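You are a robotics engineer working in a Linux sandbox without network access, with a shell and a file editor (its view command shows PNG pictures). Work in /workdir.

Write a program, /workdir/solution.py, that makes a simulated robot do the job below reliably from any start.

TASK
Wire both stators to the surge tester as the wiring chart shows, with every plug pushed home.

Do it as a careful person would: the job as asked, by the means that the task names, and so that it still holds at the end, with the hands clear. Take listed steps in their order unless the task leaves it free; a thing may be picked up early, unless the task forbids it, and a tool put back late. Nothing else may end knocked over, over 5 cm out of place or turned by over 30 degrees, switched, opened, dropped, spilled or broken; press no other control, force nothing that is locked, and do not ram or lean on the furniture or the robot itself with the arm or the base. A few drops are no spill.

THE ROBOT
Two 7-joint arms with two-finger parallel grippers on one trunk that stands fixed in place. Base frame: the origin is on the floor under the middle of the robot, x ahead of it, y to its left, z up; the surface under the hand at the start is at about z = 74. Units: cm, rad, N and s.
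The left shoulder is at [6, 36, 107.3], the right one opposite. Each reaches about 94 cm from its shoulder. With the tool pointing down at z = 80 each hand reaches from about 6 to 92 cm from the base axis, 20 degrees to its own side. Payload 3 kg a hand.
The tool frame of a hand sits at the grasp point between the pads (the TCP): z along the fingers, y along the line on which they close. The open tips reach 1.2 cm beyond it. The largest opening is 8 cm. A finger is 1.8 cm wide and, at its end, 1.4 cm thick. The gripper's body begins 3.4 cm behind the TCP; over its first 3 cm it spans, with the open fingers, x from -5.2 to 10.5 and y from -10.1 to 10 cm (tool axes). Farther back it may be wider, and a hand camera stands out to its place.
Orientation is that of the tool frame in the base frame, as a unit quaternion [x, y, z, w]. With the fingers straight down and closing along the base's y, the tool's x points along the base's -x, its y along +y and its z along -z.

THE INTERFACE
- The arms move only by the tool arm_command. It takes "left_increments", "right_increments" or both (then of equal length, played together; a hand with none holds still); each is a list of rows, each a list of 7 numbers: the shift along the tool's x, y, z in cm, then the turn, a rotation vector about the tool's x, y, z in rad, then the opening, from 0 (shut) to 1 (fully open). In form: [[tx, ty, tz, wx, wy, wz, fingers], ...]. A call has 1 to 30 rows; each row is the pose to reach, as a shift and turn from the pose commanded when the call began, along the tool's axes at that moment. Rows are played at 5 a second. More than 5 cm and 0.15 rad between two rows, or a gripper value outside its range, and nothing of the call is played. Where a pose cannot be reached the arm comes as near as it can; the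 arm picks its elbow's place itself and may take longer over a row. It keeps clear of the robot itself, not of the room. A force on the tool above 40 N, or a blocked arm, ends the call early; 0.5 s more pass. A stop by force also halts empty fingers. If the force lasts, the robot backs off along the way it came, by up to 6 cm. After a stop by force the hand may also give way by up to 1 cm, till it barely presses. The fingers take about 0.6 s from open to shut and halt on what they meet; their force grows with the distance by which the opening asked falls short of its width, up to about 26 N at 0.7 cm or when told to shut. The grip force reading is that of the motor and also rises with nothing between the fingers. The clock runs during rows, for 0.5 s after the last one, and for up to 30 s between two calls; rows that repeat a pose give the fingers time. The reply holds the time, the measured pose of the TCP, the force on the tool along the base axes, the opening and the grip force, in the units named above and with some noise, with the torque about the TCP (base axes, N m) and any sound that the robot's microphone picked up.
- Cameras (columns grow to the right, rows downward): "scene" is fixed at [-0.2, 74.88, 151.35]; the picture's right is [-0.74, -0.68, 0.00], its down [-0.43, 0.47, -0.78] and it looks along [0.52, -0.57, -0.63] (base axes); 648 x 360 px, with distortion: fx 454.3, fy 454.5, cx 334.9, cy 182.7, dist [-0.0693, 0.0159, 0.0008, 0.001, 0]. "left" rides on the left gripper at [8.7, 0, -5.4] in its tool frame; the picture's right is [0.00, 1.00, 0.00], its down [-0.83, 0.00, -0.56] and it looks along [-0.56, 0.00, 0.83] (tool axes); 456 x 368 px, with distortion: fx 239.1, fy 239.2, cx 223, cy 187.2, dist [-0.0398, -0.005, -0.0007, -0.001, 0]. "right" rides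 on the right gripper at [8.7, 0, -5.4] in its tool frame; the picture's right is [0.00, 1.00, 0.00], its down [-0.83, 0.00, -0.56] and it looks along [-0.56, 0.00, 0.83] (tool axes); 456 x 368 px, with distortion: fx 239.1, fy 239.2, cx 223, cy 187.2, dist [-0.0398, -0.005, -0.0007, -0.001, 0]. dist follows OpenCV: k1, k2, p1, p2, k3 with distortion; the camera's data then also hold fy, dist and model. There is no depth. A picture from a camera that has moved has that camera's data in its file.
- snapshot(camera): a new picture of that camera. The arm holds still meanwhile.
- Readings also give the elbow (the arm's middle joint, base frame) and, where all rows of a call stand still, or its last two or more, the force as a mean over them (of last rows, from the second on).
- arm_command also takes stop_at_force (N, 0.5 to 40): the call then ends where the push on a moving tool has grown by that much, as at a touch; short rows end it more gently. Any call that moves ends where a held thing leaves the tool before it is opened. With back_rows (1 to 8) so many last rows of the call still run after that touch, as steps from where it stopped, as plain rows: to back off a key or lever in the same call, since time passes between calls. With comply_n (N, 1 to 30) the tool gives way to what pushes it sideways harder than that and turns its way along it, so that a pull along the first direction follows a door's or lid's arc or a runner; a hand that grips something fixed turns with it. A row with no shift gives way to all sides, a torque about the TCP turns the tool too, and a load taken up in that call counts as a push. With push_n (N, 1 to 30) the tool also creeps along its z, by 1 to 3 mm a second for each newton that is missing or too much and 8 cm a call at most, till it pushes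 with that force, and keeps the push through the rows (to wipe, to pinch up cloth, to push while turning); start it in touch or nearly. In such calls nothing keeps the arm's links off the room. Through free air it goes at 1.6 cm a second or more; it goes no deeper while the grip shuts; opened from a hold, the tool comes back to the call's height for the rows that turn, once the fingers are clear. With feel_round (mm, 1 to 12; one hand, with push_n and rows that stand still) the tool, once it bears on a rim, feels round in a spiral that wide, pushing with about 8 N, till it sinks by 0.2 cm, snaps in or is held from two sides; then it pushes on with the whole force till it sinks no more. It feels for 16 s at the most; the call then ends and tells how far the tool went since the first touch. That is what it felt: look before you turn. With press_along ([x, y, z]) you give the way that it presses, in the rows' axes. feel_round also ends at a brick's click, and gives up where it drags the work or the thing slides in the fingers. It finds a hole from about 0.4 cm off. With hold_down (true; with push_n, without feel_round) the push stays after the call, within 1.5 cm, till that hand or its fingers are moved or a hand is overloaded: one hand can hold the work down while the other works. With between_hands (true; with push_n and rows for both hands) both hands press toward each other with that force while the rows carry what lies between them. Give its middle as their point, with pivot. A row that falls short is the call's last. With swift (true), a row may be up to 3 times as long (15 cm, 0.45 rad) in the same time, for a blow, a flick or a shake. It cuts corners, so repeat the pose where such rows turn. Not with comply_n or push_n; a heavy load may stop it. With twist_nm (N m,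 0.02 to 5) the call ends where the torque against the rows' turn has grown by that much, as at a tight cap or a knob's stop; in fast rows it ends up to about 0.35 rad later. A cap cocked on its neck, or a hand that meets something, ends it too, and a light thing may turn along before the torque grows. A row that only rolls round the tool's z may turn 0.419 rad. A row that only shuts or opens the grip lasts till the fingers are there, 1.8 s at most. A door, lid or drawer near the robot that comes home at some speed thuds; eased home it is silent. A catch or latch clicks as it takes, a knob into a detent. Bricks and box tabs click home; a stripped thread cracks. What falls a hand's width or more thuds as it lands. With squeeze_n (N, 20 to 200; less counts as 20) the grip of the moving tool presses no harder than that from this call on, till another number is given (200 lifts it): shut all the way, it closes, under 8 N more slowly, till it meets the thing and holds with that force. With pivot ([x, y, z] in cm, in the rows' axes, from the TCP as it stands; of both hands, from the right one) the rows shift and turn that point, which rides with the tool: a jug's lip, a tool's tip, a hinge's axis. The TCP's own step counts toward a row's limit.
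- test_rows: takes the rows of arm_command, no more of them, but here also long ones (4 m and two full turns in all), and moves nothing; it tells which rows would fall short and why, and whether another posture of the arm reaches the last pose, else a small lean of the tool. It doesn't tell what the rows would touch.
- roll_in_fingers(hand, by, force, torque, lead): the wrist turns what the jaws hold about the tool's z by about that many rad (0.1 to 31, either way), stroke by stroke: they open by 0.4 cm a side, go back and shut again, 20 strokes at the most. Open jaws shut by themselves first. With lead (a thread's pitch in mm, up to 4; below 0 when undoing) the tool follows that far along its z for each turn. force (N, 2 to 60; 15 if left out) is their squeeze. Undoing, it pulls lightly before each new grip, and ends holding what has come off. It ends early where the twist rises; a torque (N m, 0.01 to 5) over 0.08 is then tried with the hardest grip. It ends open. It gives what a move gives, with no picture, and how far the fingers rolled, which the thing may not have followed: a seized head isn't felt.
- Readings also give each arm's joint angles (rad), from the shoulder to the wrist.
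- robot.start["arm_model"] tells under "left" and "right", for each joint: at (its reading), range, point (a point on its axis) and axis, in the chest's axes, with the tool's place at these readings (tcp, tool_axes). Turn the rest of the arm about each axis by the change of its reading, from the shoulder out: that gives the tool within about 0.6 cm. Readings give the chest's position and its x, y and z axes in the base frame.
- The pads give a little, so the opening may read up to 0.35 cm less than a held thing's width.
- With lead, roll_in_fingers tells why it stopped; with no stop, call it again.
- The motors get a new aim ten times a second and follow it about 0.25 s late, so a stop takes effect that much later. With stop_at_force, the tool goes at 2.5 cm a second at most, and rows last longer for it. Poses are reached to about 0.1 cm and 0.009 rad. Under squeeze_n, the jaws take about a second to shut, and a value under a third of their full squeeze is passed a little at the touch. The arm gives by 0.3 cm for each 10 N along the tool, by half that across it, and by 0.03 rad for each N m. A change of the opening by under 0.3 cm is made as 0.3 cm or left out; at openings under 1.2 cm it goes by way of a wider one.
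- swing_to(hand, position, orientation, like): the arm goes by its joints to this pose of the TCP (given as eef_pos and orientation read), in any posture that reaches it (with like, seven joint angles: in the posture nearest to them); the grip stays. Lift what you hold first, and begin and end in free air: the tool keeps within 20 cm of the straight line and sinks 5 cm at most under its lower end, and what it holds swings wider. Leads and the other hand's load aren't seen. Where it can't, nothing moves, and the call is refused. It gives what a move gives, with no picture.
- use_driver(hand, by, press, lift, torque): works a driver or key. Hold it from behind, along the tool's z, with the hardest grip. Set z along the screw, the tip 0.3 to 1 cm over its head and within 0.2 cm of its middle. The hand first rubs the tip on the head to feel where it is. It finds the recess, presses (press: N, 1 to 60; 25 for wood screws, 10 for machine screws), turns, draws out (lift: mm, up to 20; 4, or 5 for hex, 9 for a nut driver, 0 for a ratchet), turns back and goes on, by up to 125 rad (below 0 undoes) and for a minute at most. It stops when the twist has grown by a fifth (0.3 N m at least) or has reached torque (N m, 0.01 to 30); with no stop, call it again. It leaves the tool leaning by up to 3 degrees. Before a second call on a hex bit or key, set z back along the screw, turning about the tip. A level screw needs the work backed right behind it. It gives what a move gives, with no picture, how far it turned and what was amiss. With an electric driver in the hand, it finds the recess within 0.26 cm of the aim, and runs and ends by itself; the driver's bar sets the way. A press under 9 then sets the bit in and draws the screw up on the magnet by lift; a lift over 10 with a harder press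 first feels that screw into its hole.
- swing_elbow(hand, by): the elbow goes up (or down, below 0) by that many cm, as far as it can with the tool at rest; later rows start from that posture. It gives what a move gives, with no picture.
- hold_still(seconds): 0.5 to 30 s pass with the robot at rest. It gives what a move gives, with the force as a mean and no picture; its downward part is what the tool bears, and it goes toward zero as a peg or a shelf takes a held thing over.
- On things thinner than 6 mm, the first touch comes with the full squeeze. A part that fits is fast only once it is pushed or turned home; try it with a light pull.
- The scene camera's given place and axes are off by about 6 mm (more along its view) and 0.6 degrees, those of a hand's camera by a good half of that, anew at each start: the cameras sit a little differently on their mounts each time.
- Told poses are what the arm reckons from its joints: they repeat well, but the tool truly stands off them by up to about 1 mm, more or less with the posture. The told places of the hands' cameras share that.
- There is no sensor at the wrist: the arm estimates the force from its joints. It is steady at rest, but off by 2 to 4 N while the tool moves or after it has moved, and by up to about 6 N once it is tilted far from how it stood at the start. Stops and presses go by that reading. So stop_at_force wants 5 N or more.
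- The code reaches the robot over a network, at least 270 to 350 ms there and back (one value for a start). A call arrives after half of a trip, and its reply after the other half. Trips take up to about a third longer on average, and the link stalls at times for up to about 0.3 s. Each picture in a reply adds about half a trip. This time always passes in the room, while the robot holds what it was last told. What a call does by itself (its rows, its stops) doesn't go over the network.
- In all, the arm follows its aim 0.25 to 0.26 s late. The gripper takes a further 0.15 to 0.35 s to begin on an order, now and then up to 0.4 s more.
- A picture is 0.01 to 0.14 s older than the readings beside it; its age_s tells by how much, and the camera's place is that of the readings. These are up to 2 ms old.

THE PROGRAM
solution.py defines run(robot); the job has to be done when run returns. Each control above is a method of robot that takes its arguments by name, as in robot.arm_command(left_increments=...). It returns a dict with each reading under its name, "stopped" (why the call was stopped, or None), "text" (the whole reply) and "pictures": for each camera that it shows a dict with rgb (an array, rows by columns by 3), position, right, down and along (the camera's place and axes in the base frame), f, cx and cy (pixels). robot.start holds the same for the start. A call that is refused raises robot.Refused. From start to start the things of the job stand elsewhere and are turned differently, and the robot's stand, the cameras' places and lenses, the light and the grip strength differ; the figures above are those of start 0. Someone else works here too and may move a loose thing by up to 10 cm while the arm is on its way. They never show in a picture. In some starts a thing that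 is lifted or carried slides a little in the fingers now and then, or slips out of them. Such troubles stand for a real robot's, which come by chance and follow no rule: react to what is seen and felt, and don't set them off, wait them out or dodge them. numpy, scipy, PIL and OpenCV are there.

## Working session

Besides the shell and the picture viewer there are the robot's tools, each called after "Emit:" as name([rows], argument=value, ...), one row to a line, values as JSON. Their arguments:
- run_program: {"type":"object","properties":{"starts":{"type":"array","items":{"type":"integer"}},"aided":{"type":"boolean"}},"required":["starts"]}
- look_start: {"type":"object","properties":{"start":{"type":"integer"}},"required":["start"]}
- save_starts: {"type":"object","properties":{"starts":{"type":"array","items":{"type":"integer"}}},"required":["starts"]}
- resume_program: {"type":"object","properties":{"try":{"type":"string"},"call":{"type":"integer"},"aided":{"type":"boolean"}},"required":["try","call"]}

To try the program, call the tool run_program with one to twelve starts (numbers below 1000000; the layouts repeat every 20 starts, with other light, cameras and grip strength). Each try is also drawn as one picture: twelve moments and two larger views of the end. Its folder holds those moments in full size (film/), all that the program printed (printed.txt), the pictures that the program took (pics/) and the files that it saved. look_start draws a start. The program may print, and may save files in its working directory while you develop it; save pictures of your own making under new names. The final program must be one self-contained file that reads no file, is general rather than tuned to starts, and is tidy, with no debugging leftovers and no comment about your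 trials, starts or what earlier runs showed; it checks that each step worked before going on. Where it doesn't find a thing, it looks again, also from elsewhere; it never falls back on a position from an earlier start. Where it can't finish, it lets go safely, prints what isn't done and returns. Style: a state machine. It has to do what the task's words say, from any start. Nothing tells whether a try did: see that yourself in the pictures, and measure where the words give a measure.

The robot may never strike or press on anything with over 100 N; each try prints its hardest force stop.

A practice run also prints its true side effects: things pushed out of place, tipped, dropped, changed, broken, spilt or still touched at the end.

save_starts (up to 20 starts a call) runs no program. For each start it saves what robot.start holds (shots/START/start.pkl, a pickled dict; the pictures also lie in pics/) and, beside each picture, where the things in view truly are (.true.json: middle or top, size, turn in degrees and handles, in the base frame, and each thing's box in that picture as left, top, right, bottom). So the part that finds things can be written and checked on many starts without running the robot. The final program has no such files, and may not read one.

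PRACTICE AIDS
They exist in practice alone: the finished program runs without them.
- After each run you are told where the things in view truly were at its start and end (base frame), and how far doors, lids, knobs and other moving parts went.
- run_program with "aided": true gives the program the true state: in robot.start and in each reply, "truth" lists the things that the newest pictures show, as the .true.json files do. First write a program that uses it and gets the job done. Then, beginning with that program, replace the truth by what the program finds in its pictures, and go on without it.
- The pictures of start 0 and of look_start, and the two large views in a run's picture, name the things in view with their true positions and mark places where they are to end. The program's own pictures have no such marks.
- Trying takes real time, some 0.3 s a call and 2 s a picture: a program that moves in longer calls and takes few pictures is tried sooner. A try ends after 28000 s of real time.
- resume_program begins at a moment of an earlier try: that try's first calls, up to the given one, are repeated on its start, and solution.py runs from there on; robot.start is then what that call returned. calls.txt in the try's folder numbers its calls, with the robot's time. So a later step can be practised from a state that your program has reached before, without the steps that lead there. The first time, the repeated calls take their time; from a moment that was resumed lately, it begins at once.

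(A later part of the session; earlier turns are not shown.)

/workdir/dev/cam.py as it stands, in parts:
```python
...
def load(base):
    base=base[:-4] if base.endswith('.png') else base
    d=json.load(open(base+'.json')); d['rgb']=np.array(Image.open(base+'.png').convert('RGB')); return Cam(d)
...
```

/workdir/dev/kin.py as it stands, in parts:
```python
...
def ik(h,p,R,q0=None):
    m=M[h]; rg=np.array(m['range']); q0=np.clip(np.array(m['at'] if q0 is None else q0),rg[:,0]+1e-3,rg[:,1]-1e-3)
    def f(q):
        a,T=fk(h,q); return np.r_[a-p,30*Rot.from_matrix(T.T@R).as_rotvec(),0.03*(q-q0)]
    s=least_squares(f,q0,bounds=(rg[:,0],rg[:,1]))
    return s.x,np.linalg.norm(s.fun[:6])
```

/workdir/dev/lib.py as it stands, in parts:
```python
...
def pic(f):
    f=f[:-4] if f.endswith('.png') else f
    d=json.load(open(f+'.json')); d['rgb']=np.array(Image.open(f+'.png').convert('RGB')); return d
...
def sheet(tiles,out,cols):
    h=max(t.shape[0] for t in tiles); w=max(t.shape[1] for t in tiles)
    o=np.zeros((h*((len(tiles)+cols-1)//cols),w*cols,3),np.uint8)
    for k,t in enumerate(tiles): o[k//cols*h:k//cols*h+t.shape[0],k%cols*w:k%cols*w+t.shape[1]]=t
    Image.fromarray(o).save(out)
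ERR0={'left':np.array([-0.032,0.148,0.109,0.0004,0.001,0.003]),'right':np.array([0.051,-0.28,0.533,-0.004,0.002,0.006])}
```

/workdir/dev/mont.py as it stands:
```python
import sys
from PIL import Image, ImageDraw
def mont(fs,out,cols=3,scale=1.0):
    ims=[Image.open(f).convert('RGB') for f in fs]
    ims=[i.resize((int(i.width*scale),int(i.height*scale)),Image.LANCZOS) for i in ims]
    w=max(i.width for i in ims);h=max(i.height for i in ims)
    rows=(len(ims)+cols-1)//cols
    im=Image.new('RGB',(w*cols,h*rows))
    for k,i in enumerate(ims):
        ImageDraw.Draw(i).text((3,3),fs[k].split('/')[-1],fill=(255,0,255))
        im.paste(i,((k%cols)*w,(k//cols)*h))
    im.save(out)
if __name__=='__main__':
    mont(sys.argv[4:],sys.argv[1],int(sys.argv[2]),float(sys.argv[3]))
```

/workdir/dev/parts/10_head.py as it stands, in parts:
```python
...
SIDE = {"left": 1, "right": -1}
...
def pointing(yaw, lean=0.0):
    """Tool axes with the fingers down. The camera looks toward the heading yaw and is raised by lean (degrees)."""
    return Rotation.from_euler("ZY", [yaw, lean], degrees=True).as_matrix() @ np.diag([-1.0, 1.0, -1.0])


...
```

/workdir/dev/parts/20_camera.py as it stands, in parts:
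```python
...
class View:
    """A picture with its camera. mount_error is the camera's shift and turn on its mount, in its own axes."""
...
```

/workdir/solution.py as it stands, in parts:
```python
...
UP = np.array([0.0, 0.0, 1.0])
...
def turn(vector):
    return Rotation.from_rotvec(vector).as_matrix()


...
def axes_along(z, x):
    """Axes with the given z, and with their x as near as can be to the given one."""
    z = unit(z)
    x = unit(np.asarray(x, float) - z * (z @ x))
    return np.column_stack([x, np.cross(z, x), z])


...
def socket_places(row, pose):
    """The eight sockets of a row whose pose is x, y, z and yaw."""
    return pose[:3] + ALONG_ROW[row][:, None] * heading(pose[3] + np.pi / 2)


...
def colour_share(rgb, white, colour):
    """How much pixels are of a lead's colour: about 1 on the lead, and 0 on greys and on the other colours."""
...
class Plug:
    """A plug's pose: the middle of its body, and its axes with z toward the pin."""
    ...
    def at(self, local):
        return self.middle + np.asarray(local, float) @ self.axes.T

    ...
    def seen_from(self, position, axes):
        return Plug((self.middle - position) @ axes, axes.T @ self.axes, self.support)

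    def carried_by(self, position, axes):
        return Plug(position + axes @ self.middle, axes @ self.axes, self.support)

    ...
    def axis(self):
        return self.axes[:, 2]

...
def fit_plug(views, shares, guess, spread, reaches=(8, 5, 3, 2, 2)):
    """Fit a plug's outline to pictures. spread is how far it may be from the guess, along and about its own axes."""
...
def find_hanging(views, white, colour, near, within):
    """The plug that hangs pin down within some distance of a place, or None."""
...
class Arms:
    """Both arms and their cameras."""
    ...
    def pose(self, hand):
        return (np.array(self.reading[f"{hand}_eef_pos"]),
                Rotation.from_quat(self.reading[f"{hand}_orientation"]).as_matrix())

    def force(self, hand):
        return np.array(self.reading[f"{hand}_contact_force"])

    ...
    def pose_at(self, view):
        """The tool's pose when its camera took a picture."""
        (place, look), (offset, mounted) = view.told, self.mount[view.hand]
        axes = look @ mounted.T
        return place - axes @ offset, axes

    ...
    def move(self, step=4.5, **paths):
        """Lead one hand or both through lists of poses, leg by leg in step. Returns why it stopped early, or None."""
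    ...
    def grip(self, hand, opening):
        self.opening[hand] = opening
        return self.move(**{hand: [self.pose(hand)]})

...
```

```bash
cd /workdir; cat dev/parts/40_plugs.py dev/parts/60_arms.py dev/exp1.py dev/lib.py
```

```text
# ---------------------------------------------------------------- plugs

BODY_LENGTH, BODY_WIDTH, CORNER, PIN_LENGTH = 3.0, 1.2, 0.33, 1.8
# Each colour's place in the plane of log(red / green) and log(yellow / blue), with white at the origin.
CHROMA = {"red": (0.85, 0.48), "yellow": (0.14, 1.05), "blue": (-0.38, -0.62), "green": (-0.42, 0.26)}


def colour_share(rgb, white, colour):
    """How much pixels are of a lead's colour: about 1 on the lead, and 0 on greys and on the other colours."""
    level = np.log(rgb * (white.mean() / white) + 4)
    a, b = level[..., 0] - level[..., 1], (level[..., 0] + level[..., 1]) / 2 - level[..., 2]
    size = np.hypot(*CHROMA[colour])
    ca, cb = np.array(CHROMA[colour]) / size
    along, across = a * ca + b * cb, np.abs(a * cb - b * ca)
    return np.clip((along - 2 * np.maximum(across - 0.05 - 0.15 * along, 0)) / size, 0, 1).astype(np.float32)


def body_corners():
    """Points round both ends of a plug's body. Its middle is the origin, and z runs toward the pin."""
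    angles = np.radians(np.arange(4)[:, None] * 90 + np.linspace(0, 90, 7))
    middles = np.radians(np.arange(4)[:, None] * 90 + 45)
    reach = (BODY_WIDTH / 2 - CORNER) * np.sqrt(2)
    ring = np.c_[(reach * np.cos(middles) + CORNER * np.cos(angles)).ravel(),
                 (reach * np.sin(middles) + CORNER * np.sin(angles)).ravel()]
    return np.vstack([np.c_[ring, np.full(len(ring), z)] for z in (-BODY_LENGTH / 2, BODY_LENGTH / 2)])


BODY_CORNERS = body_corners()


class Plug:
    """A plug's pose: the middle of its body, and its axes with z toward the pin."""

    def __init__(self, middle, axes, support=0.0):
        self.middle, self.axes, self.support = np.asarray(middle, float), axes, support

    def at(self, local):
        return self.middle + np.asarray(local, float) @ self.axes.T

    def moved(self, change):
        return Plug(self.at(change[:3]), self.axes @ turn(change[3:]))

    def seen_from(self, position, axes):
        return Plug((self.middle - position) @ axes, axes.T @ self.axes, self.support)

    def carried_by(self, position, axes):
        return Plug(position + axes @ self.middle, axes @ self.axes, self.support)

    @property
    def axis(self):
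        return self.axes[:, 2]

    @property
    def tip(self):
        return self.at([0, 0, BODY_LENGTH / 2 + PIN_LENGTH])


def outline(view, plug, count=90):
    """Points of the body's outline in the plug's axes with their outward normals in the picture, but for pin and cord."""
    pixels = view.project(plug.at(BODY_CORNERS))
    hull = cv2.convexHull(pixels.astype(np.float32), returnPoints=False).ravel()
    loop = np.r_[hull, hull[0]]
    sides = np.diff(pixels[loop], axis=0)
    run = np.r_[0, np.cumsum(np.linalg.norm(sides, axis=1))]
    stations = (np.arange(count) + 0.5) / count * run[-1]
    local = np.column_stack([np.interp(stations, run, BODY_CORNERS[loop, k]) for k in range(3)])
    normals = sides[np.searchsorted(run, stations) - 1] @ np.array([[0, -1], [1, 0]])
    normals /= np.linalg.norm(normals, axis=1)[:, None] + 1e-9
    points = view.project(plug.at(local))
    normals *= np.sign(((points - pixels.mean(0)) * normals).sum(1))[:, None]
    scale = view.focal[0] / np.linalg.norm(plug.middle - view.position)
    keep = view.sees(plug.at(local), 6)
    for ends, radius in (((-1.5, -3.5), 0.36), ((1.5, 3.3), 0.24)):
        stem = view.project(plug.at([[0, 0, z] for z in np.linspace(*ends, 12)]))
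        keep &= np.linalg.norm((points + 1.5 * normals)[:, None] - stem, axis=2).min(1) > radius * scale + 1
    return local[keep], normals[keep]


def find_edges(view, share, points, normals, reach):
    """How far along each normal the plug's colour ends, and whether it plainly does so within reach (pixels)."""
    offsets = np.arange(-reach - 3, reach + 3.1, 0.5)
    across = (points[:, None] + normals[:, None] * offsets[None, :, None]).astype(np.float32)
    shares = cv2.remap(share, across[..., 0], across[..., 1], cv2.INTER_LINEAR)
    rgb = cv2.remap(view.rgb, across[..., 0], across[..., 1], cv2.INTER_LINEAR)
    inner = np.arange(6, len(offsets) - 6)
    drop = sum(shares[:, inner - k] - shares[:, inner + k] for k in (1, 2, 3, 4)) / 4
    best = np.argmax(drop - 0.1 * np.abs(offsets[inner]) / reach, axis=1)
    rows = np.arange(len(points))
    window = rgb[rows[:, None], inner[best][:, None] + np.arange(-6, 7)]
    inside, outside = window[:, :3].mean(1), window[:, -3:].mean(1)
    contrast = inside - outside
    cover = ((window[:, 2:-2] - outside[:, None]) * contrast[:, None]).sum(2) / ((contrast ** 2).sum(1) + 1)[:, None]
    refined = np.clip(cover, -0.2, 1.2).sum(1) * 0.5 - 2.25
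    return offsets[inner[best]] + refined, (drop[rows, best] > 0.25) & (np.abs(refined) < 1.5)


def fit_plug(views, shares, guess, spread, reaches=(8, 5, 3, 2, 2)):
    """Fit a plug's outline to pictures. spread is how far it may be from the guess, along and about its own axes."""
    change = np.zeros(6)
    for reach in reaches:
        plug, marks, tried = guess.moved(change), [], 0
        for view, share in zip(views, shares):
            local, normals = outline(view, plug)
            if len(local) < 10:
                return Plug(guess.middle, guess.axes)
            points = view.project(plug.at(local))
            offsets, plain = find_edges(view, share, points, normals, reach)
            marks.append((view, local[plain], normals[plain], (points + normals * offsets[:, None])[plain]))
            tried += len(local)

        def misfit(trial):
            moved = guess.moved(trial)
            return np.concatenate([((view.project(moved.at(local)) - edges) * normals).sum(1)
                                   for view, local, normals, edges in marks])

        for _ in range(3):
            errors = misfit(change)
            slopes = np.column_stack([(misfit(change + 1e-4 * d) - errors) / 1e-4 for d in np.eye(6)])
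            weights = 1 / (1 + (errors / (0.25 * reach)) ** 2) / 0.7 ** 2
            firmness = np.diag(1 / np.square(spread))
            change = change - np.linalg.solve(slopes.T @ (slopes * weights[:, None]) + firmness,
                                              slopes.T @ (errors * weights) + firmness @ change)
    plug = guess.moved(change)
    plug.support = np.exp(-0.5 * (misfit(change) / 0.6) ** 2).sum() / tried
    return plug


def thick_spots(share, least):
    """The middles of the patches of a colour that are at least so many pixels in radius, with their radii."""
    radius = cv2.distanceTransform((share > 0.45).astype(np.uint8), cv2.DIST_L2, 5)
    spots = []
    while radius.max() >= least and len(spots) < 6:
        peak = np.unravel_index(np.argmax(radius), radius.shape)
        labels, _ = ndimage.label(radius > 0.7 * radius[peak])
        core = labels == labels[peak]
        spots.append((np.array(ndimage.center_of_mass(core))[::-1], radius[peak]))
        radius[ndimage.distance_transform_edt(~core) < 1.2 * radius[peak]] = 0
    return spots


def find_hanging(views, white, colour, near, within):
    """The plug that hangs pin down within some distance of a place, or None."""
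    shares = [colour_share(view.rgb, white, colour) for view in views]
    view, best = views[-1], None
    scale = view.focal[0] / np.linalg.norm(near - view.position)
    for pixel, radius in thick_spots(shares[-1], 0.3 * scale):
        ray = view.ray(pixel)
        middle = view.position + ray * view.focal[0] * 0.64 / radius / (ray @ view.axes[:, 2])
        if np.linalg.norm(middle - near) > within + 3:
            continue
        for roll in (0, np.pi / 4):
            plug = Plug(middle, axes_along(-UP, heading(roll)))
            plug = fit_plug(views[-1:], shares[-1:], plug, [2, 2, 2, 0.1, 0.1, 0.4])
            if len(views) > 1:
                plug = fit_plug(views, shares, plug, [2, 2, 2, 0.15, 0.15, 0.4], (14, 10, 6, 3, 2, 2))
            if np.linalg.norm(plug.middle - near) < within and plug.support > (best.support if best else 0.4):
                best = plug
    return best


# ---------------------------------------------------------------- arms

def split_yaw(hand, axes):
    """The tool's yaw, counted so that it doesn't pass the end of the wrist's range, and the rest of its turn."""
    yaw = np.arctan2(-axes[0, 1], axes[1, 1])
    middle = -SIDE[hand] * np.radians(55)
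    yaw = middle + (yaw - middle + np.pi) % (2 * np.pi) - np.pi
    return yaw, turn(-yaw * UP) @ axes


def between(hand, start, end, part):
    """The pose that lies this part of the way from one pose to another."""
    (yaw0, rest0), (yaw1, rest1) = split_yaw(hand, start[1]), split_yaw(hand, end[1])
    rest = rest0 @ turn(part * Rotation.from_matrix(rest0.T @ rest1).as_rotvec())
    return start[0] + part * (end[0] - start[0]), turn((yaw0 + part * (yaw1 - yaw0)) * UP) @ rest


def angle_between(axes, other):
    return Rotation.from_matrix(axes.T @ other).magnitude()


class Arms:
    """Both arms and their cameras."""

    def __init__(self, robot):
        self.robot, self.reading = robot, robot.start
        self.opening = {hand: robot.start[f"{hand}_gripper_width"] for hand in HANDS}
        self.mount_error = {hand: np.zeros(6) for hand in HANDS}
        self.mount = {}
        for hand in HANDS:
            (position, axes), (place, look) = self.pose(hand), View(robot.start["pictures"][hand]).told
            self.mount[hand] = (place - position) @ axes, axes.T @ look

    def pose(self, hand):
        return (np.array(self.reading[f"{hand}_eef_pos"]),
                Rotation.from_quat(self.reading[f"{hand}_orientation"]).as_matrix())

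    def force(self, hand):
        return np.array(self.reading[f"{hand}_contact_force"])

    def width(self, hand):
        return self.reading[f"{hand}_gripper_width"]

    def look(self, hand):
        return View(self.robot.snapshot(camera=hand)["pictures"][hand], hand, self.mount_error[hand])

    def pose_at(self, view):
        """The tool's pose when its camera took a picture."""
        (place, look), (offset, mounted) = view.told, self.mount[view.hand]
        axes = look @ mounted.T
        return place - axes @ offset, axes

    def row(self, hand, pose):
        position, axes = self.pose(hand)
        return [*((pose[0] - position) @ axes), *Rotation.from_matrix(axes.T @ pose[1]).as_rotvec(),
                float(np.clip(self.opening[hand] / 8, 0, 1))]

    def move(self, step=4.5, **paths):
        """Lead one hand or both through lists of poses, leg by leg in step. Returns why it stopped early, or None."""
        options = {name: paths.pop(name) for name in list(paths) if name not in HANDS}
        last, track = {hand: self.pose(hand) for hand in paths}, []
        for leg in range(max(map(len, paths.values()))):
            goal = {hand: path[min(leg, len(path) - 1)] for hand, path in paths.items()}
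            count = max(self.rows_needed(hand, last[hand], goal[hand], step) for hand in paths)
            track += [{hand: between(hand, last[hand], goal[hand], (k + 1) / count) for hand in paths}
                      for k in range(count)]
            last = goal
        while track:
            rows = {hand: np.array([self.row(hand, poses[hand]) for poses in track[:30]]) for hand in paths}
            turns = np.max([np.linalg.norm(np.diff(r[:, 3:6], axis=0), axis=1) for r in rows.values()], axis=0)
            count = 1 + int(np.argmax(np.r_[turns, 1] > 0.148))
            self.reading = self.robot.arm_command(
                **{f"{hand}_increments": r[:count].tolist() for hand, r in rows.items()}, **options)
            track = track[count:]
            if self.reading["stopped"]:
                return self.reading["stopped"]
        return None

    @staticmethod
    def rows_needed(hand, start, end, step):
        turning = angle_between(start[1], between(hand, start, end, 0.1)[1]) * 10
        return max(1, int(np.ceil(max(np.linalg.norm(end[0] - start[0]) / step, turning / 0.13))))

    def grip(self, hand, opening):
        self.opening[hand] = opening
        return self.move(**{hand: [self.pose(hand)]})

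def tr(r):
    return [(t['name'][0],t['centre'],t['tilt']) for t in r.get('truth',[]) if 'tilt' in t and t['centre'][2]>76]
def st(A,h,tag=''):
    r=A.reading; print(tag,h[0],r['t'],r[h+'_eef_pos'],r[h+'_contact_force'],r[h+'_gripper_width'],r[h+'_joint angles'],(r['stopped'] or '')[:60])
W=np.array([1.06,1.015,.926])
ROWS={'left':{'tester':np.array([59.056,0.032,78.92,0.0045]),'fixture':np.array([51.105,-1.035,79.92,0.005])},
      'right':{'tester':np.array([59.069,0.063,79.1,0.0045]),'fixture':np.array([51.117,-1.007,80.09,0.005])}}
LEAN=28
def take(A,h,near,colour='red'):
    s=SIDE[h]; R=pointing(180,LEAN); A.opening[h]=6
    A.move(**{h:[(near+[-16,s*16,8],pointing(-s*150,LEAN)),(near+[-13,s*6,3],pointing(-s*170,LEAN+20))]}); st(A,h,'look1')
    v1=A.look(h); p=find_hanging([v1],W,colour,near,10); print('1',p.middle,p.axis,p.support)
    A.move(**{h:[(p.middle+[-5,s*7,2],R)]}); v2=A.look(h)
    p=find_hanging([v1,v2],W,colour,p.middle,4); print('2',p.middle,p.axis,p.support,np.degrees(np.arctan2(p.axes[1,0],p.axes[0,0]))%90,tr(A.reading))
    R=turn(np.cross(-UP,p.axis))@R
    g=p.at([0,0,-0.8])-0.3*R[:,2]
    A.move(**{h:[(g+[-5,s*2.2,1],R),(g+[0,s*2.2,0],R),(g+[0,s*.5,0],R)]},step=2)
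    v3=A.look(h); q=fit_plug([v3],[colour_share(v3.rgb,W,colour)],p,[.3,.3,.1,.05,.05,.3]); print('3',q.middle,q.axis,q.support,tr(A.reading))
    A.grip(h,0); st(A,h,'grip')
    v4=A.look(h); q=Plug(q.middle-R[:,1]*((q.middle-A.pose(h)[0])@R[:,1]),q.axes)
    q=fit_plug([v4],[colour_share(v4.rgb,W,colour)],q,[.3,.3,.1,.05,.05,.3]); print('4',q.middle,q.axis,q.support,tr(A.reading))
    q=q.seen_from(*A.pose_at(v4)); print('in hand',q.middle,q.axis)
    return q
def pose_for(q,tip):
    R=pointing(180,LEAN); a=R@q.axis; R=turn(np.cross(a,-UP))@R
    return tip-R@q.tip,R
def run(robot):
    np.set_printoptions(precision=3,suppress=True)
    A=Arms(robot); A.mount_error={'left':np.array([-0.032,0.148,0.109,0.0004,0.001,0.003]),'right':np.array([0.051,-0.28,0.533,-0.004,0.002,0.006])}
    print(A.mount)
    R=pointing(90); A.opening['right']=2.4
    P=lambda *a:np.array(a,float)
    A.move(right=[(P(58.1,-24.7,95),R),(P(58.1,-24.7,78),R)],left=[(P(42,25,112),pointing(-120,LEAN))])
    A.move(right=[(P(58.1,-24.7,75.35),R)],step=1); A.grip('right',0)
    A.move(right=[(P(57,-30,90),R),(P(55,-28,120),pointing(90,-40)),(P(50,-14,139),pointing(90,-80))],step=3); st(A,'right','hang')
    held={}
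    held['left']=take(A,'left',P(50,-14,100.5))
    A.move(left=[(P(50,-4,116),pointing(180,LEAN)),(P(48,2,133),pointing(180,LEAN))],right=[(P(50,-22,139),pointing(90,-80)),(P(50,-16,133),pointing(90,-80))],step=3); st(A,'left','up');st(A,'right','up')
    A.look('left'); robot.snapshot(camera='scene')
    A.grip('right',5); print(tr(A.reading))
    A.move(right=[(P(46,-24,130),pointing(90,-70))]); print(tr(A.reading))
    held['right']=take(A,'right',P(50,-3,103))
    T2=socket_places('tester',ROWS['left']['tester'])[1]; BU=socket_places('fixture',ROWS['right']['fixture'])[4]
    A.move(left=[(P(50,14,120),pointing(180,LEAN)),pose_for(held['left'],T2+[0,0,18])],right=[A.pose('right'),pose_for(held['right'],T2+[0,-24,18])],step=3)
    robot.snapshot(camera='scene')
    A.move(left=[pose_for(held['left'],T2+[0,0,1.0])],right=[pose_for(held['right'],T2+[-2,-24,10])],step=3)
    for h,S in (('left',T2),('right',BU)):
        if h=='right':
            A.move(right=[pose_for(held[h],S+[0,0,12]),pose_for(held[h],S+[0,0,1.0])],step=3)
        v=A.look(h); q=fit_plug([v],[colour_share(v.rgb,W,'red')],held[h].carried_by(*A.pose_at(v)),[.3,.3,.1,.05,.05,.3]); print('hover',q.tip-S,q.axis,q.support,tr(A.reading))
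        robot.snapshot(camera='scene')
        held[h]=q.seen_from(*A.pose_at(v))
        for d in (0.3,-0.1,-0.4,-0.7,-1.0,-1.3,-1.6,-1.9,-2.2,-2.5):
            g=pose_for(held[h],S+[0,0,d]); A.move(**{h:[g]}); 
            print(d,held[h].carried_by(*A.pose(h)).tip-S,A.force(h),tr(A.reading),A.reading['text'].split('chest axes')[1][60:],A.reading['stopped'])
            if A.force(h)[2]>25: break
        A.look(h)
        A.grip(h,2.2); p,R=A.pose(h)
        A.move(**{h:[(p-4*R[:,2],R),(p+[-10,0,15],R),(p+[-10,SIDE[h]*20,22],R)]},step=3); print(tr(A.reading))
    A.look('right');robot.snapshot(camera='scene')
import glob,json,numpy as np
from PIL import Image, ImageDraw
src=''.join(open(f).read() for f in sorted(glob.glob('/workdir/dev/parts/*.py')))
exec(compile(src,'parts','exec'))
def pic(f):
    f=f[:-4] if f.endswith('.png') else f
    d=json.load(open(f+'.json')); d['rgb']=np.array(Image.open(f+'.png').convert('RGB')); return d
np.set_printoptions(precision=3,suppress=True,linewidth=160)
def draw_plug(v,plug,size=70,zoom=4):
    c=v.project(plug.middle); x0,y0=int(c[0]-size/2),int(c[1]-size/2)
    im=Image.fromarray(v.rgb.astype(np.uint8)).crop((x0,y0,x0+size,y0+size)).resize((size*zoom,)*2,Image.BICUBIC); d=ImageDraw.Draw(im)
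    loc,_=outline(v,plug)
    for p in list(v.project(plug.at(loc)))+[v.project(plug.tip)]:
        x,y=(p[0]-x0+.5)*zoom,(p[1]-y0+.5)*zoom; d.ellipse([x-1,y-1,x+1,y+1],fill=(0,255,255))
    return np.array(im)
def sheet(tiles,out,cols):
    h=max(t.shape[0] for t in tiles); w=max(t.shape[1] for t in tiles)
    o=np.zeros((h*((len(tiles)+cols-1)//cols),w*cols,3),np.uint8)
    for k,t in enumerate(tiles): o[k//cols*h:k//cols*h+t.shape[0],k%cols*w:k%cols*w+t.shape[1]]=t
    Image.fromarray(o).save(out)
ERR0={'left':np.array([-0.032,0.148,0.109,0.0004,0.001,0.003]),'right':np.array([0.051,-0.28,0.533,-0.004,0.002,0.006])}
```

```bash
cd /workdir; cat runs/007_start0/printed.txt; python3 dev/mont.py /tmp/m.png 3 1.2 runs/007_start0/pics/008_left.png runs/007_start0/pics/011_left.png runs/007_start0/pics/013_left.png runs/007_start0/pics/016_left.png runs/007_start0/pics/018_left.png runs/007_start0/pics/024_right.png; cat runs/007_start0/calls.txt | cut -c1-200
```

```text
{'left': (array([ 8.65,  0.01, -5.26]), array([[-0.   , -0.827, -0.562],
       [ 1.   , -0.   , -0.   ],
       [ 0.   , -0.562,  0.827]])), 'right': (array([ 8.669, -0.02 , -5.407]), array([[ 0.   , -0.827, -0.562],
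       [ 1.   , -0.001,  0.001],
       [-0.001, -0.562,  0.827]]))}
hang r 13.8 [49.97, -13.75, 138.96] [-3.1, 6.0, 3.1] 1.13 [0.07, -0.377, -0.009, 2.061, 1.398, 1.484, -1.672] 
look1 l 17.4 [37.1, -7.88, 103.51] [-1.9, 0.8, -0.4] 6.01 [0.382, -0.033, 0.763, 2.309, -1.063, 0.942, -1.117] 
1 [ 49.58  -13.22   99.778] [-0.025  0.067 -0.997] 0.9410176892266556
2 [ 49.332 -13.122 100.555] [-0.05   0.112 -0.992] 0.4579196551776235 83.59906041800976 [('r', [49.3, -13.6, 99.9], 3), ('r', [50.0, -12.9, 139.8], 169)]
3 [ 49.332 -13.122 100.555] [-0.05   0.112 -0.992] 0.0 [('r', [50.1, -13.9, 99.9], 6), ('r', [50.0, -12.8, 139.8], 169)]
grip l 25.3 [49.24, -12.72, 101.65] [-1.3, 0.8, 0.1] 1.13 [0.375, 0.347, 0.611, 1.871, -0.787, 0.953, -1.765] 
4 [ 49.683 -12.572 100.359] [-0.021  0.102 -0.995] 0.6240547804816724 [('r', [49.7, -12.6, 100.1], 6), ('r', [50.0, -12.9, 139.9], 169)]
in hand [-0.137  0.014  1.346] [-0.447  0.013  0.894]
up l 29.4 [48.04, 2.12, 132.93] [-2.1, 0.1, -0.4] 1.13 [0.175, -0.298, 0.504, 1.826, -0.166, 1.194, -2.426] 
up r 29.4 [50.02, -15.93, 133.01] [-2.4, 5.8, 3.9] 1.13 [0.068, -0.372, -0.054, 2.183, 1.388, 1.51, -1.801] 
[('r', [48.5, 2.1, 131.4], 2), ('r', [50.4, 15.6, 106.9], 32)]
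[('r', [48.6, 2.1, 131.4], 2), ('r', [53.1, -6.2, 103.1], 16)]
look1 r 38.0 [36.92, -8.94, 106.05] [1.7, 1.3, 1.7] 6.01 [0.024, -0.855, 0.927, 2.859, -0.157, 0.417, -1.937] 
Traceback (most recent call last):
  File "solution.py", line 459, in run
    held['right']=take(A,'right',P(50,-3,103))
                  ~~~~^^^^^^^^^^^^^^^^^^^^^^^^
  File "solution.py", line 429, in take
    v1=A.look(h); p=find_hanging([v1],W,colour,near,10); print('1',p.middle,p.axis,p.support)
                                                                   ^^^^^^^^
AttributeError: 'NoneType' object has no attribute 'middle'
1 5.0 s arm_command
2 6.4 s arm_command
3 7.8 s arm_command
4 13.8 s arm_command
5 17.4 s arm_command
6 17.7 s snapshot
7 20.2 s arm_command
8 20.6 s snapshot
9 23.0 s arm_command
10 23.3 s snapshot
11 25.3 s arm_command
12 25.7 s snapshot
13 29.4 s arm_command
14 29.7 s snapshot
15 30.1 s snapshot
16 31.7 s arm_command
17 33.1 s arm_command
18 38.0 s arm_command
19 38.3 s snapshot
```

View /tmp/m.png

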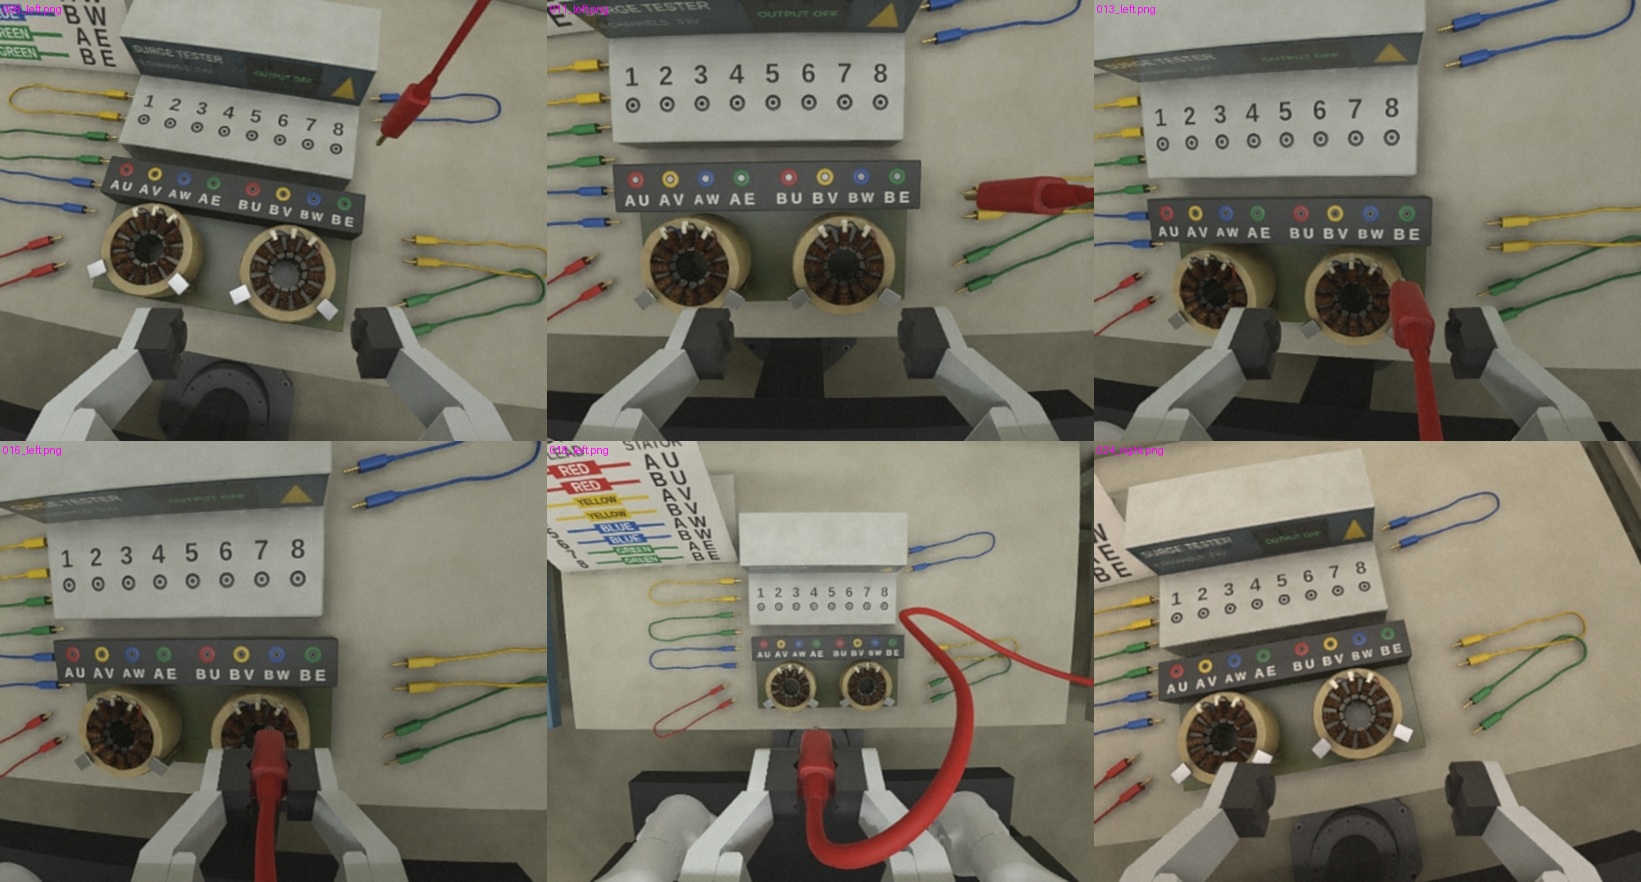

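View /workdir/runs/007_start0/film.png

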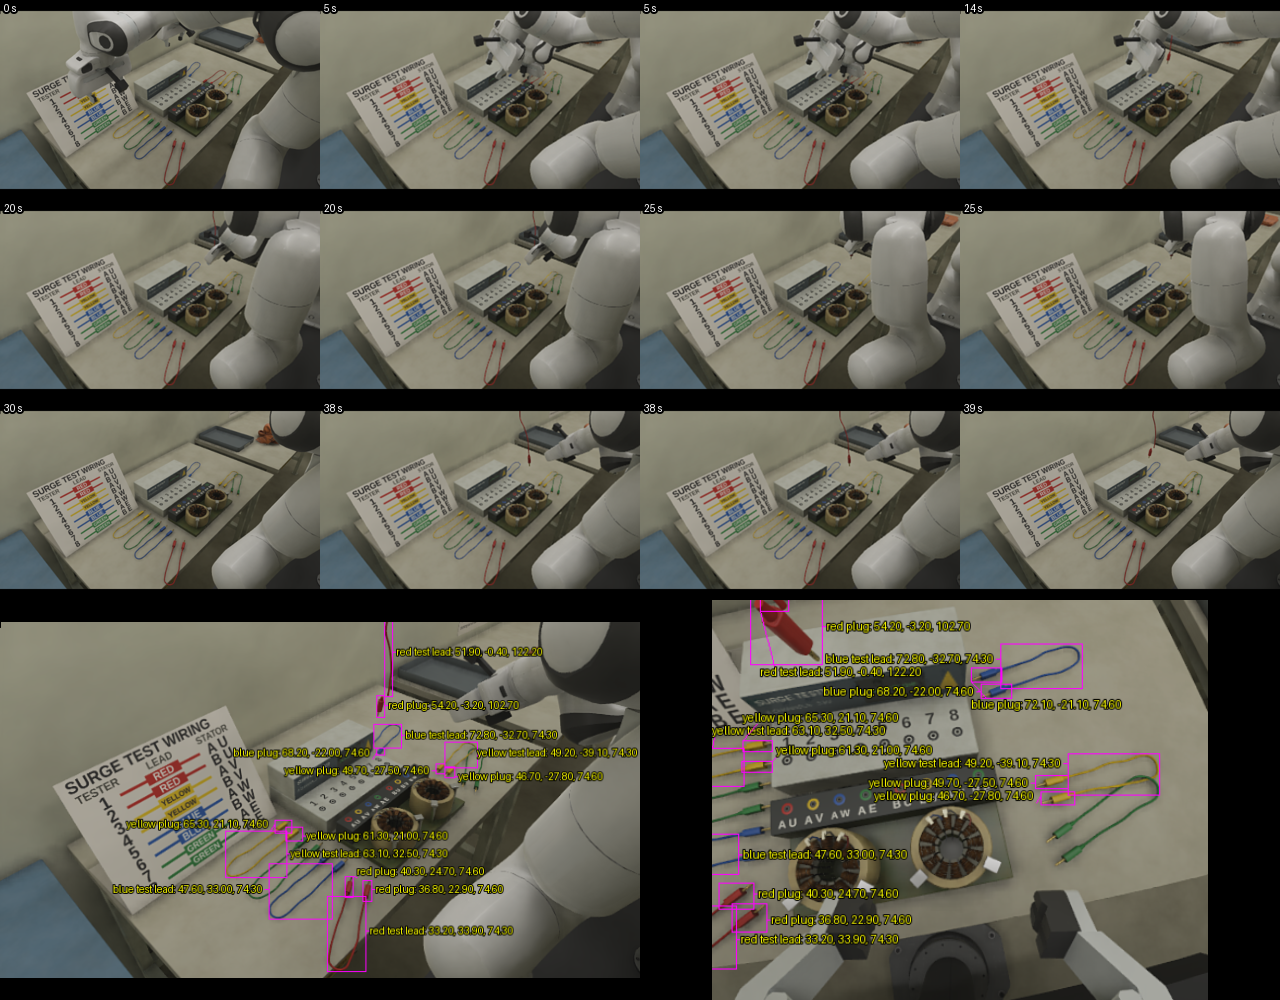

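```bash
cd /workdir; cat dev/kin.py; cat dev/mont.py; python3 - <<'E'
import pickle
d=pickle.load(open('shots/0/start.pkl','rb'))
print(d.keys()); print([ (j['range']) for j in d['arm_model']['right']['joints']] if 'joints' in d['arm_model']['right'] else d['arm_model']['right'])
E
```

```text
import numpy as np, pickle
from scipy.spatial.transform import Rotation as Rot
from scipy.optimize import least_squares
M=pickle.load(open('/workdir/shots/0/start.pkl','rb'))['arm_model']
def fk(h,q,allp=False):
    m=M[h]; R=np.eye(3); t=np.zeros(3); pts=[]
    for i in range(7):
        p=np.array(m['point'][i]); pts.append(R@p+t)
        Q=Rot.from_rotvec(np.array(m['axis'][i])*(q[i]-m['at'][i])).as_matrix()
        t=t+R@(p-Q@p); R=R@Q
    p=R@np.array(m['tcp'])+t+[0,0,107.3]; T=R@np.array(m['tool_axes']).T
    return (p,T,np.array(pts)+[0,0,107.3]) if allp else (p,T)
def ik(h,p,R,q0=None):
    m=M[h]; rg=np.array(m['range']); q0=np.clip(np.array(m['at'] if q0 is None else q0),rg[:,0]+1e-3,rg[:,1]-1e-3)
    def f(q):
        a,T=fk(h,q); return np.r_[a-p,30*Rot.from_matrix(T.T@R).as_rotvec(),0.03*(q-q0)]
    s=least_squares(f,q0,bounds=(rg[:,0],rg[:,1]))
    return s.x,np.linalg.norm(s.fun[:6])
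import sys
from PIL import Image, ImageDraw
def mont(fs,out,cols=3,scale=1.0):
    ims=[Image.open(f).convert('RGB') for f in fs]
    ims=[i.resize((int(i.width*scale),int(i.height*scale)),Image.LANCZOS) for i in ims]
    w=max(i.width for i in ims);h=max(i.height for i in ims)
    rows=(len(ims)+cols-1)//cols
    im=Image.new('RGB',(w*cols,h*rows))
    for k,i in enumerate(ims):
        ImageDraw.Draw(i).text((3,3),fs[k].split('/')[-1],fill=(255,0,255))
        im.paste(i,((k%cols)*w,(k//cols)*h))
    im.save(out)
if __name__=='__main__':
    mont(sys.argv[4:],sys.argv[1],int(sys.argv[2]),float(sys.argv[3]))
dict_keys(['stopped', 'text', 't', 'left_eef_pos', 'left_orientation', 'left_contact_force', 'left_ft_torque', 'left_gripper_width', 'left_grip_force', 'left_joint angles', 'left_elbow', 'right_eef_pos', 'right_orientation', 'right_contact_force', 'right_ft_torque', 'right_gripper_width', 'right_grip_force', 'right_joint angles', 'right_elbow', 'chest position', 'chest axes', 'pictures', 'arm_model'])
{'at': [0.45187, 0.41574, 0.09268, 1.53345, -0.04014, 1.19258, 0.55117], 'range': [[-2.86234, 2.86234], [-1.72788, 1.72788], [-2.86234, 2.86234], [0.10472, 3.03687], [-2.86234, 2.86234], [-0.57596, 3.12414], [-3.64774, 2.07694]], 'point': [[6.0, -36.0, 0.0], [6.0, -36.0, 0.0], [17.48, -30.43, 28.91], [23.91, -26.46, 25.59], [57.08, -6.44, 19.14], [57.08, -6.44, 19.14], [64.59, -1.82, 8.45]], 'axis': [[0.0, 0.0, 1.0], [-0.4367, 0.8996, 0.0], [0.3634, 0.1764, 0.9148], [-0.511, 0.8588, 0.0374], [0.7921, 0.4873, -0.3677], [-0.524, 0.8517, 0.0], [0.0014, 0.0008, -1.0]], 'slides': [False, False, False, False, False, False, False], 'tcp': [64.6, -1.81, -1.55], 'tool_axes': [[-1.0, -0.0004, -0.0014], [-0.0004, 1.0, 0.0008], [0.0014, 0.0008, -1.0]]}
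```

```bash
cd /workdir; cat > /tmp/a.py <<'E'
import sys; sys.path.insert(0,'dev')
from lib import *
import kin
for h in ('right','left'):
    s=SIDE[h]
    for p,y,l in (((44,s*5,104),190,60),((46,s*3,104),180,60),((58,s*1,103),180,60),((58,0,101),180,28),((54,-s*3,133),180,28),((58,0,101),215,28),((40,s*5,104),180,70)):
        q0=np.array([0.375, 0.347, 0.611, 1.871, -0.787, 0.953, -1.765]) if h=='left' else np.array([0.3,0.2,0.5,1.9,-0.5,1.0,-2.2])
        q,e=kin.ik(h,np.array(p,float),pointing(-s*y,l),q0); print(h,p,y,l,q.round(2),round(e,2))
v=View(pic('runs/007_start0/pics/016_left'),'left',ERR0['left'])
im=Image.fromarray(v.rgb.astype(np.uint8)).crop((170,220,280,330)).resize((660,660),Image.BICUBIC)
v=View(pic('runs/007_start0/pics/018_left'),'left',ERR0['left'])
im2=Image.fromarray(v.rgb.astype(np.uint8)).crop((170,220,280,330)).resize((660,660),Image.BICUBIC)
sheet([np.array(im),np.array(im2)],'/tmp/m.png',2)
E
python3 /tmp/a.py
```

```text
right (44, -5, 104) 190 60 [ 0.43 -0.29  0.28  2.61 -1.89  0.43 -0.86] 0.0
right (46, -3, 104) 180 60 [ 0.31 -0.2   0.48  2.53 -1.64  0.6  -0.95] 0.0
right (58, -1, 103) 180 60 [ 0.22  0.13  0.44  2.2  -1.79  0.61 -0.99] 0.0
right (58, 0, 101) 180 28 [ 0.24  0.2   0.4   2.11 -0.72  0.55 -1.96] 0.0
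right (54, 3, 133) 180 28 [ 0.29  0.    0.49  1.54 -0.35  1.26 -2.31] 0.0
right (58, 0, 101) 215 28 [-0.07  0.21  0.66  2.2  -0.34  0.3  -2.9 ] 0.0
right (40, -5, 104) 180 70 [ 0.44 -0.36  0.51  2.71 -1.72  0.76 -0.74] 0.0
left (44, 5, 104) 190 60 [ 0.39 -0.29  0.32  2.61 -1.89  0.42 -0.86] 0.0
left (46, 3, 104) 180 60 [ 0.31 -0.2   0.48  2.53 -1.64  0.6  -0.95] 0.0
left (58, 1, 103) 180 60 [ 0.2   0.14  0.46  2.2  -1.79  0.61 -0.99] 0.0
left (58, 0, 101) 180 28 [ 0.14  0.21  0.51  2.1  -0.75  0.57 -1.94] 0.0
left (54, -3, 133) 180 28 [ 0.27  0.    0.51  1.54 -0.35  1.26 -2.31] 0.0
left (58, 0, 101) 215 28 [-0.4   0.31  0.99  2.18 -0.64  0.36 -2.69] 0.0
left (40, 5, 104) 180 70 [ 0.43 -0.36  0.52  2.71 -1.71  0.75 -0.74] 0.0
```

View /tmp/m.png

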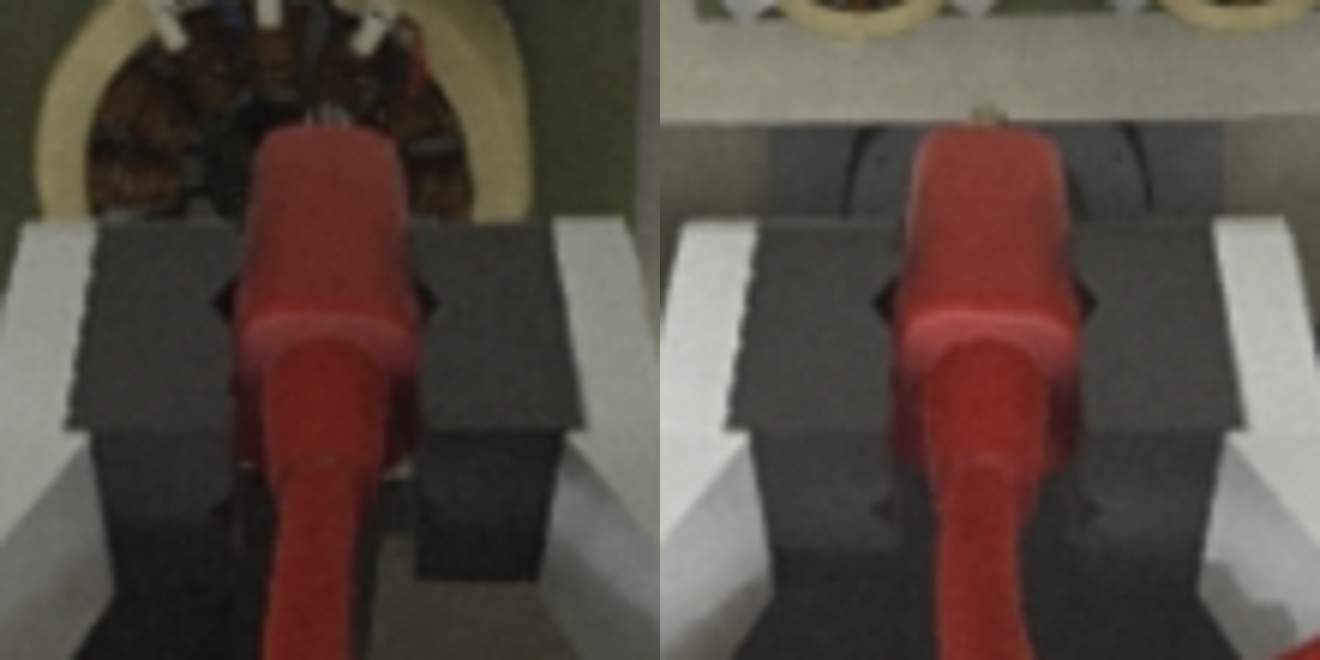

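```bash
cd /workdir; cat > dev/exp2.py <<'E'

def tr(r):
    return [(t['name'][0],t['centre'],t['tilt']) for t in r.get('truth',[]) if 'tilt' in t and t['centre'][2]>76]
def st(A,h,tag=''):
    r=A.reading; print(tag,h[0],r['t'],r[h+'_eef_pos'],r[h+'_contact_force'],r[h+'_gripper_width'],(r['stopped'] or '')[:60])
W=np.array([1.06,1.015,.926])
ROWS={'left':{'tester':np.array([59.056,0.032,78.92,0.0045]),'fixture':np.array([51.105,-1.035,79.92,0.005])},
      'right':{'tester':np.array([59.069,0.063,79.1,0.0045]),'fixture':np.array([51.117,-1.007,80.09,0.005])}}
LEAN=26
P=lambda *a:np.array(a,float)
def look(A,h):
    r=A.robot.snapshot(camera=h); print('   truth',tr(r)); return View(r['pictures'][h],h,A.mount_error[h])
def roll(p): return round((np.degrees(np.arctan2(p.axes[1,0],p.axes[0,0]))+45)%90-45)
def take(A,h,near,colour='red',dyaw=0):
    s=SIDE[h]; R=pointing(180+dyaw,LEAN); A.opening[h]=6
    A.move(**{h:[(near+[-12,s*3,3],pointing(180,60))]}); st(A,h,'look1')
    for k in range(3):
        v1=look(A,h); p=find_hanging([v1],W,colour,near,10); print('1',p.middle,p.axis,p.support,roll(p))
    A.move(**{h:[(p.middle+[-4,s*2.2,1.5],R)]}); v2=look(A,h)
    p2=find_hanging([v2],W,colour,p.middle,4); print('2',p2.middle,p2.axis,p2.support,roll(p2))
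    p=p2
    R=turn(np.cross(-UP,p.axis))@R
    g=p.at([0,0,-0.8])-0.3*R[:,2]-0.3*R[:,0]
    A.move(**{h:[(g+2.2*s*np.array([0,1,0]),R),(g+[0,s*.6,0],R)]},step=1.5)
    v3=look(A,h); q=find_hanging([v3],W,colour,p.middle,4); 
    if q: print('3',q.middle,q.axis,q.support,roll(q))
    else: q=p
    A.grip(h,0); st(A,h,'grip')
    v4=look(A,h); pos,R=A.pose(h); q=Plug(q.middle-R[:,1]*((q.middle-pos)@R[:,1]),axes_along(q.axis-R[:,1]*(q.axis@R[:,1]),R[:,0]))
    q=fit_plug([v4],[colour_share(v4.rgb,W,colour)],q,[.5,.1,.5,.02,.1,.1]); print('4',q.middle,q.axis,q.support)
    q=q.seen_from(*A.pose_at(v4)); print('in hand',q.middle,q.axis)
    return q
def pose_for(q,tip):
    R=pointing(180,LEAN); a=R@q.axis; R=turn(np.cross(a,-UP))@R
    return tip-R@q.tip,R
def run(robot):
    np.set_printoptions(precision=2,suppress=True)
    A=Arms(robot); A.mount_error={'left':np.array([-0.032,0.148,0.109,0.0004,0.001,0.003]),'right':np.array([0.051,-0.28,0.533,-0.004,0.002,0.006])}
    R=pointing(90); A.opening['right']=2.4
    A.move(right=[(P(58.1,-24.7,95),R),(P(58.1,-24.7,78),R)],left=[(P(42,20,110),pointing(180,50))])
    A.move(right=[(P(58.1,-24.7,75.35),R)],step=1); A.grip('right',0)
    A.move(right=[(P(57,-30,90),R),(P(55,-28,120),pointing(90,-40)),(P(58,-2,139),pointing(90,-80))],step=3); st(A,'right','hang')
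    held={}
    held['left']=take(A,'left',P(58,-2,100.5))
    I=pointing(180,LEAN)
    A.move(left=[(P(56,8,108),I),(P(54,10,120),I),(P(53,6,131),I),(P(53,3,133),I)],
           right=[(P(57,-13,131),pointing(95,-60)),(P(55,-17,119),pointing(130,0)),(P(55,-13,108),pointing(170,45)),(P(56,-3,104),pointing(180,60))],step=3); st(A,'left','up');st(A,'right','up')
    look(A,'left'); robot.snapshot(camera='scene');look(A,'right')
    A.grip('right',6); print(tr(A.reading))
    held['right']=take(A,'right',P(58,-2,103),dyaw=0)
    T2=socket_places('tester',ROWS['left']['tester'])[1]; BU=socket_places('fixture',ROWS['right']['fixture'])[4]
    A.move(left=[(P(52,14,120),I),pose_for(held['left'],T2+[0,0,18])],right=[(P(55,-12,104),I),pose_for(held['right'],T2+[0,-24,18])],step=3)
    robot.snapshot(camera='scene')
    A.move(left=[pose_for(held['left'],T2+[0,0,1.0])],right=[pose_for(held['right'],T2+[-2,-24,10])],step=3)
    for h,S in (('left',T2),('right',BU)):
        if h=='right':
            A.move(right=[pose_for(held[h],S+[0,0,12]),pose_for(held[h],S+[0,0,1.0])],step=3)
        v=look(A,h); q=fit_plug([v],[colour_share(v.rgb,W,'red')],held[h].carried_by(*A.pose_at(v)),[.3,.1,.3,.02,.1,.1]); print('hover',q.tip-S,q.axis,q.support)
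        robot.snapshot(camera='scene')
        held[h]=q.seen_from(*A.pose_at(v))
        for d in (0.3,-0.1,-0.4,-0.7,-1.0,-1.3,-1.6,-1.9,-2.2,-2.5):
            g=pose_for(held[h],S+[0,0,d]); A.move(**{h:[g]}); 
            print(d,held[h].carried_by(*A.pose(h)).tip-S,A.force(h),tr(A.reading),A.reading['text'].split('chest axes')[1][60:],A.reading['stopped'])
            if A.force(h)[2]>25: break
        look(A,h)
        A.grip(h,2.2); p,R=A.pose(h)
        A.move(**{h:[(p-4*R[:,2],R),(p+[-10,0,15],R),(p+[-10,SIDE[h]*20,22],R)]},step=3); print(tr(A.reading))
    look(A,'right');robot.snapshot(camera='scene')
E
cat dev/parts/*.py dev/exp2.py > solution.py
```

```text
(no output)
```

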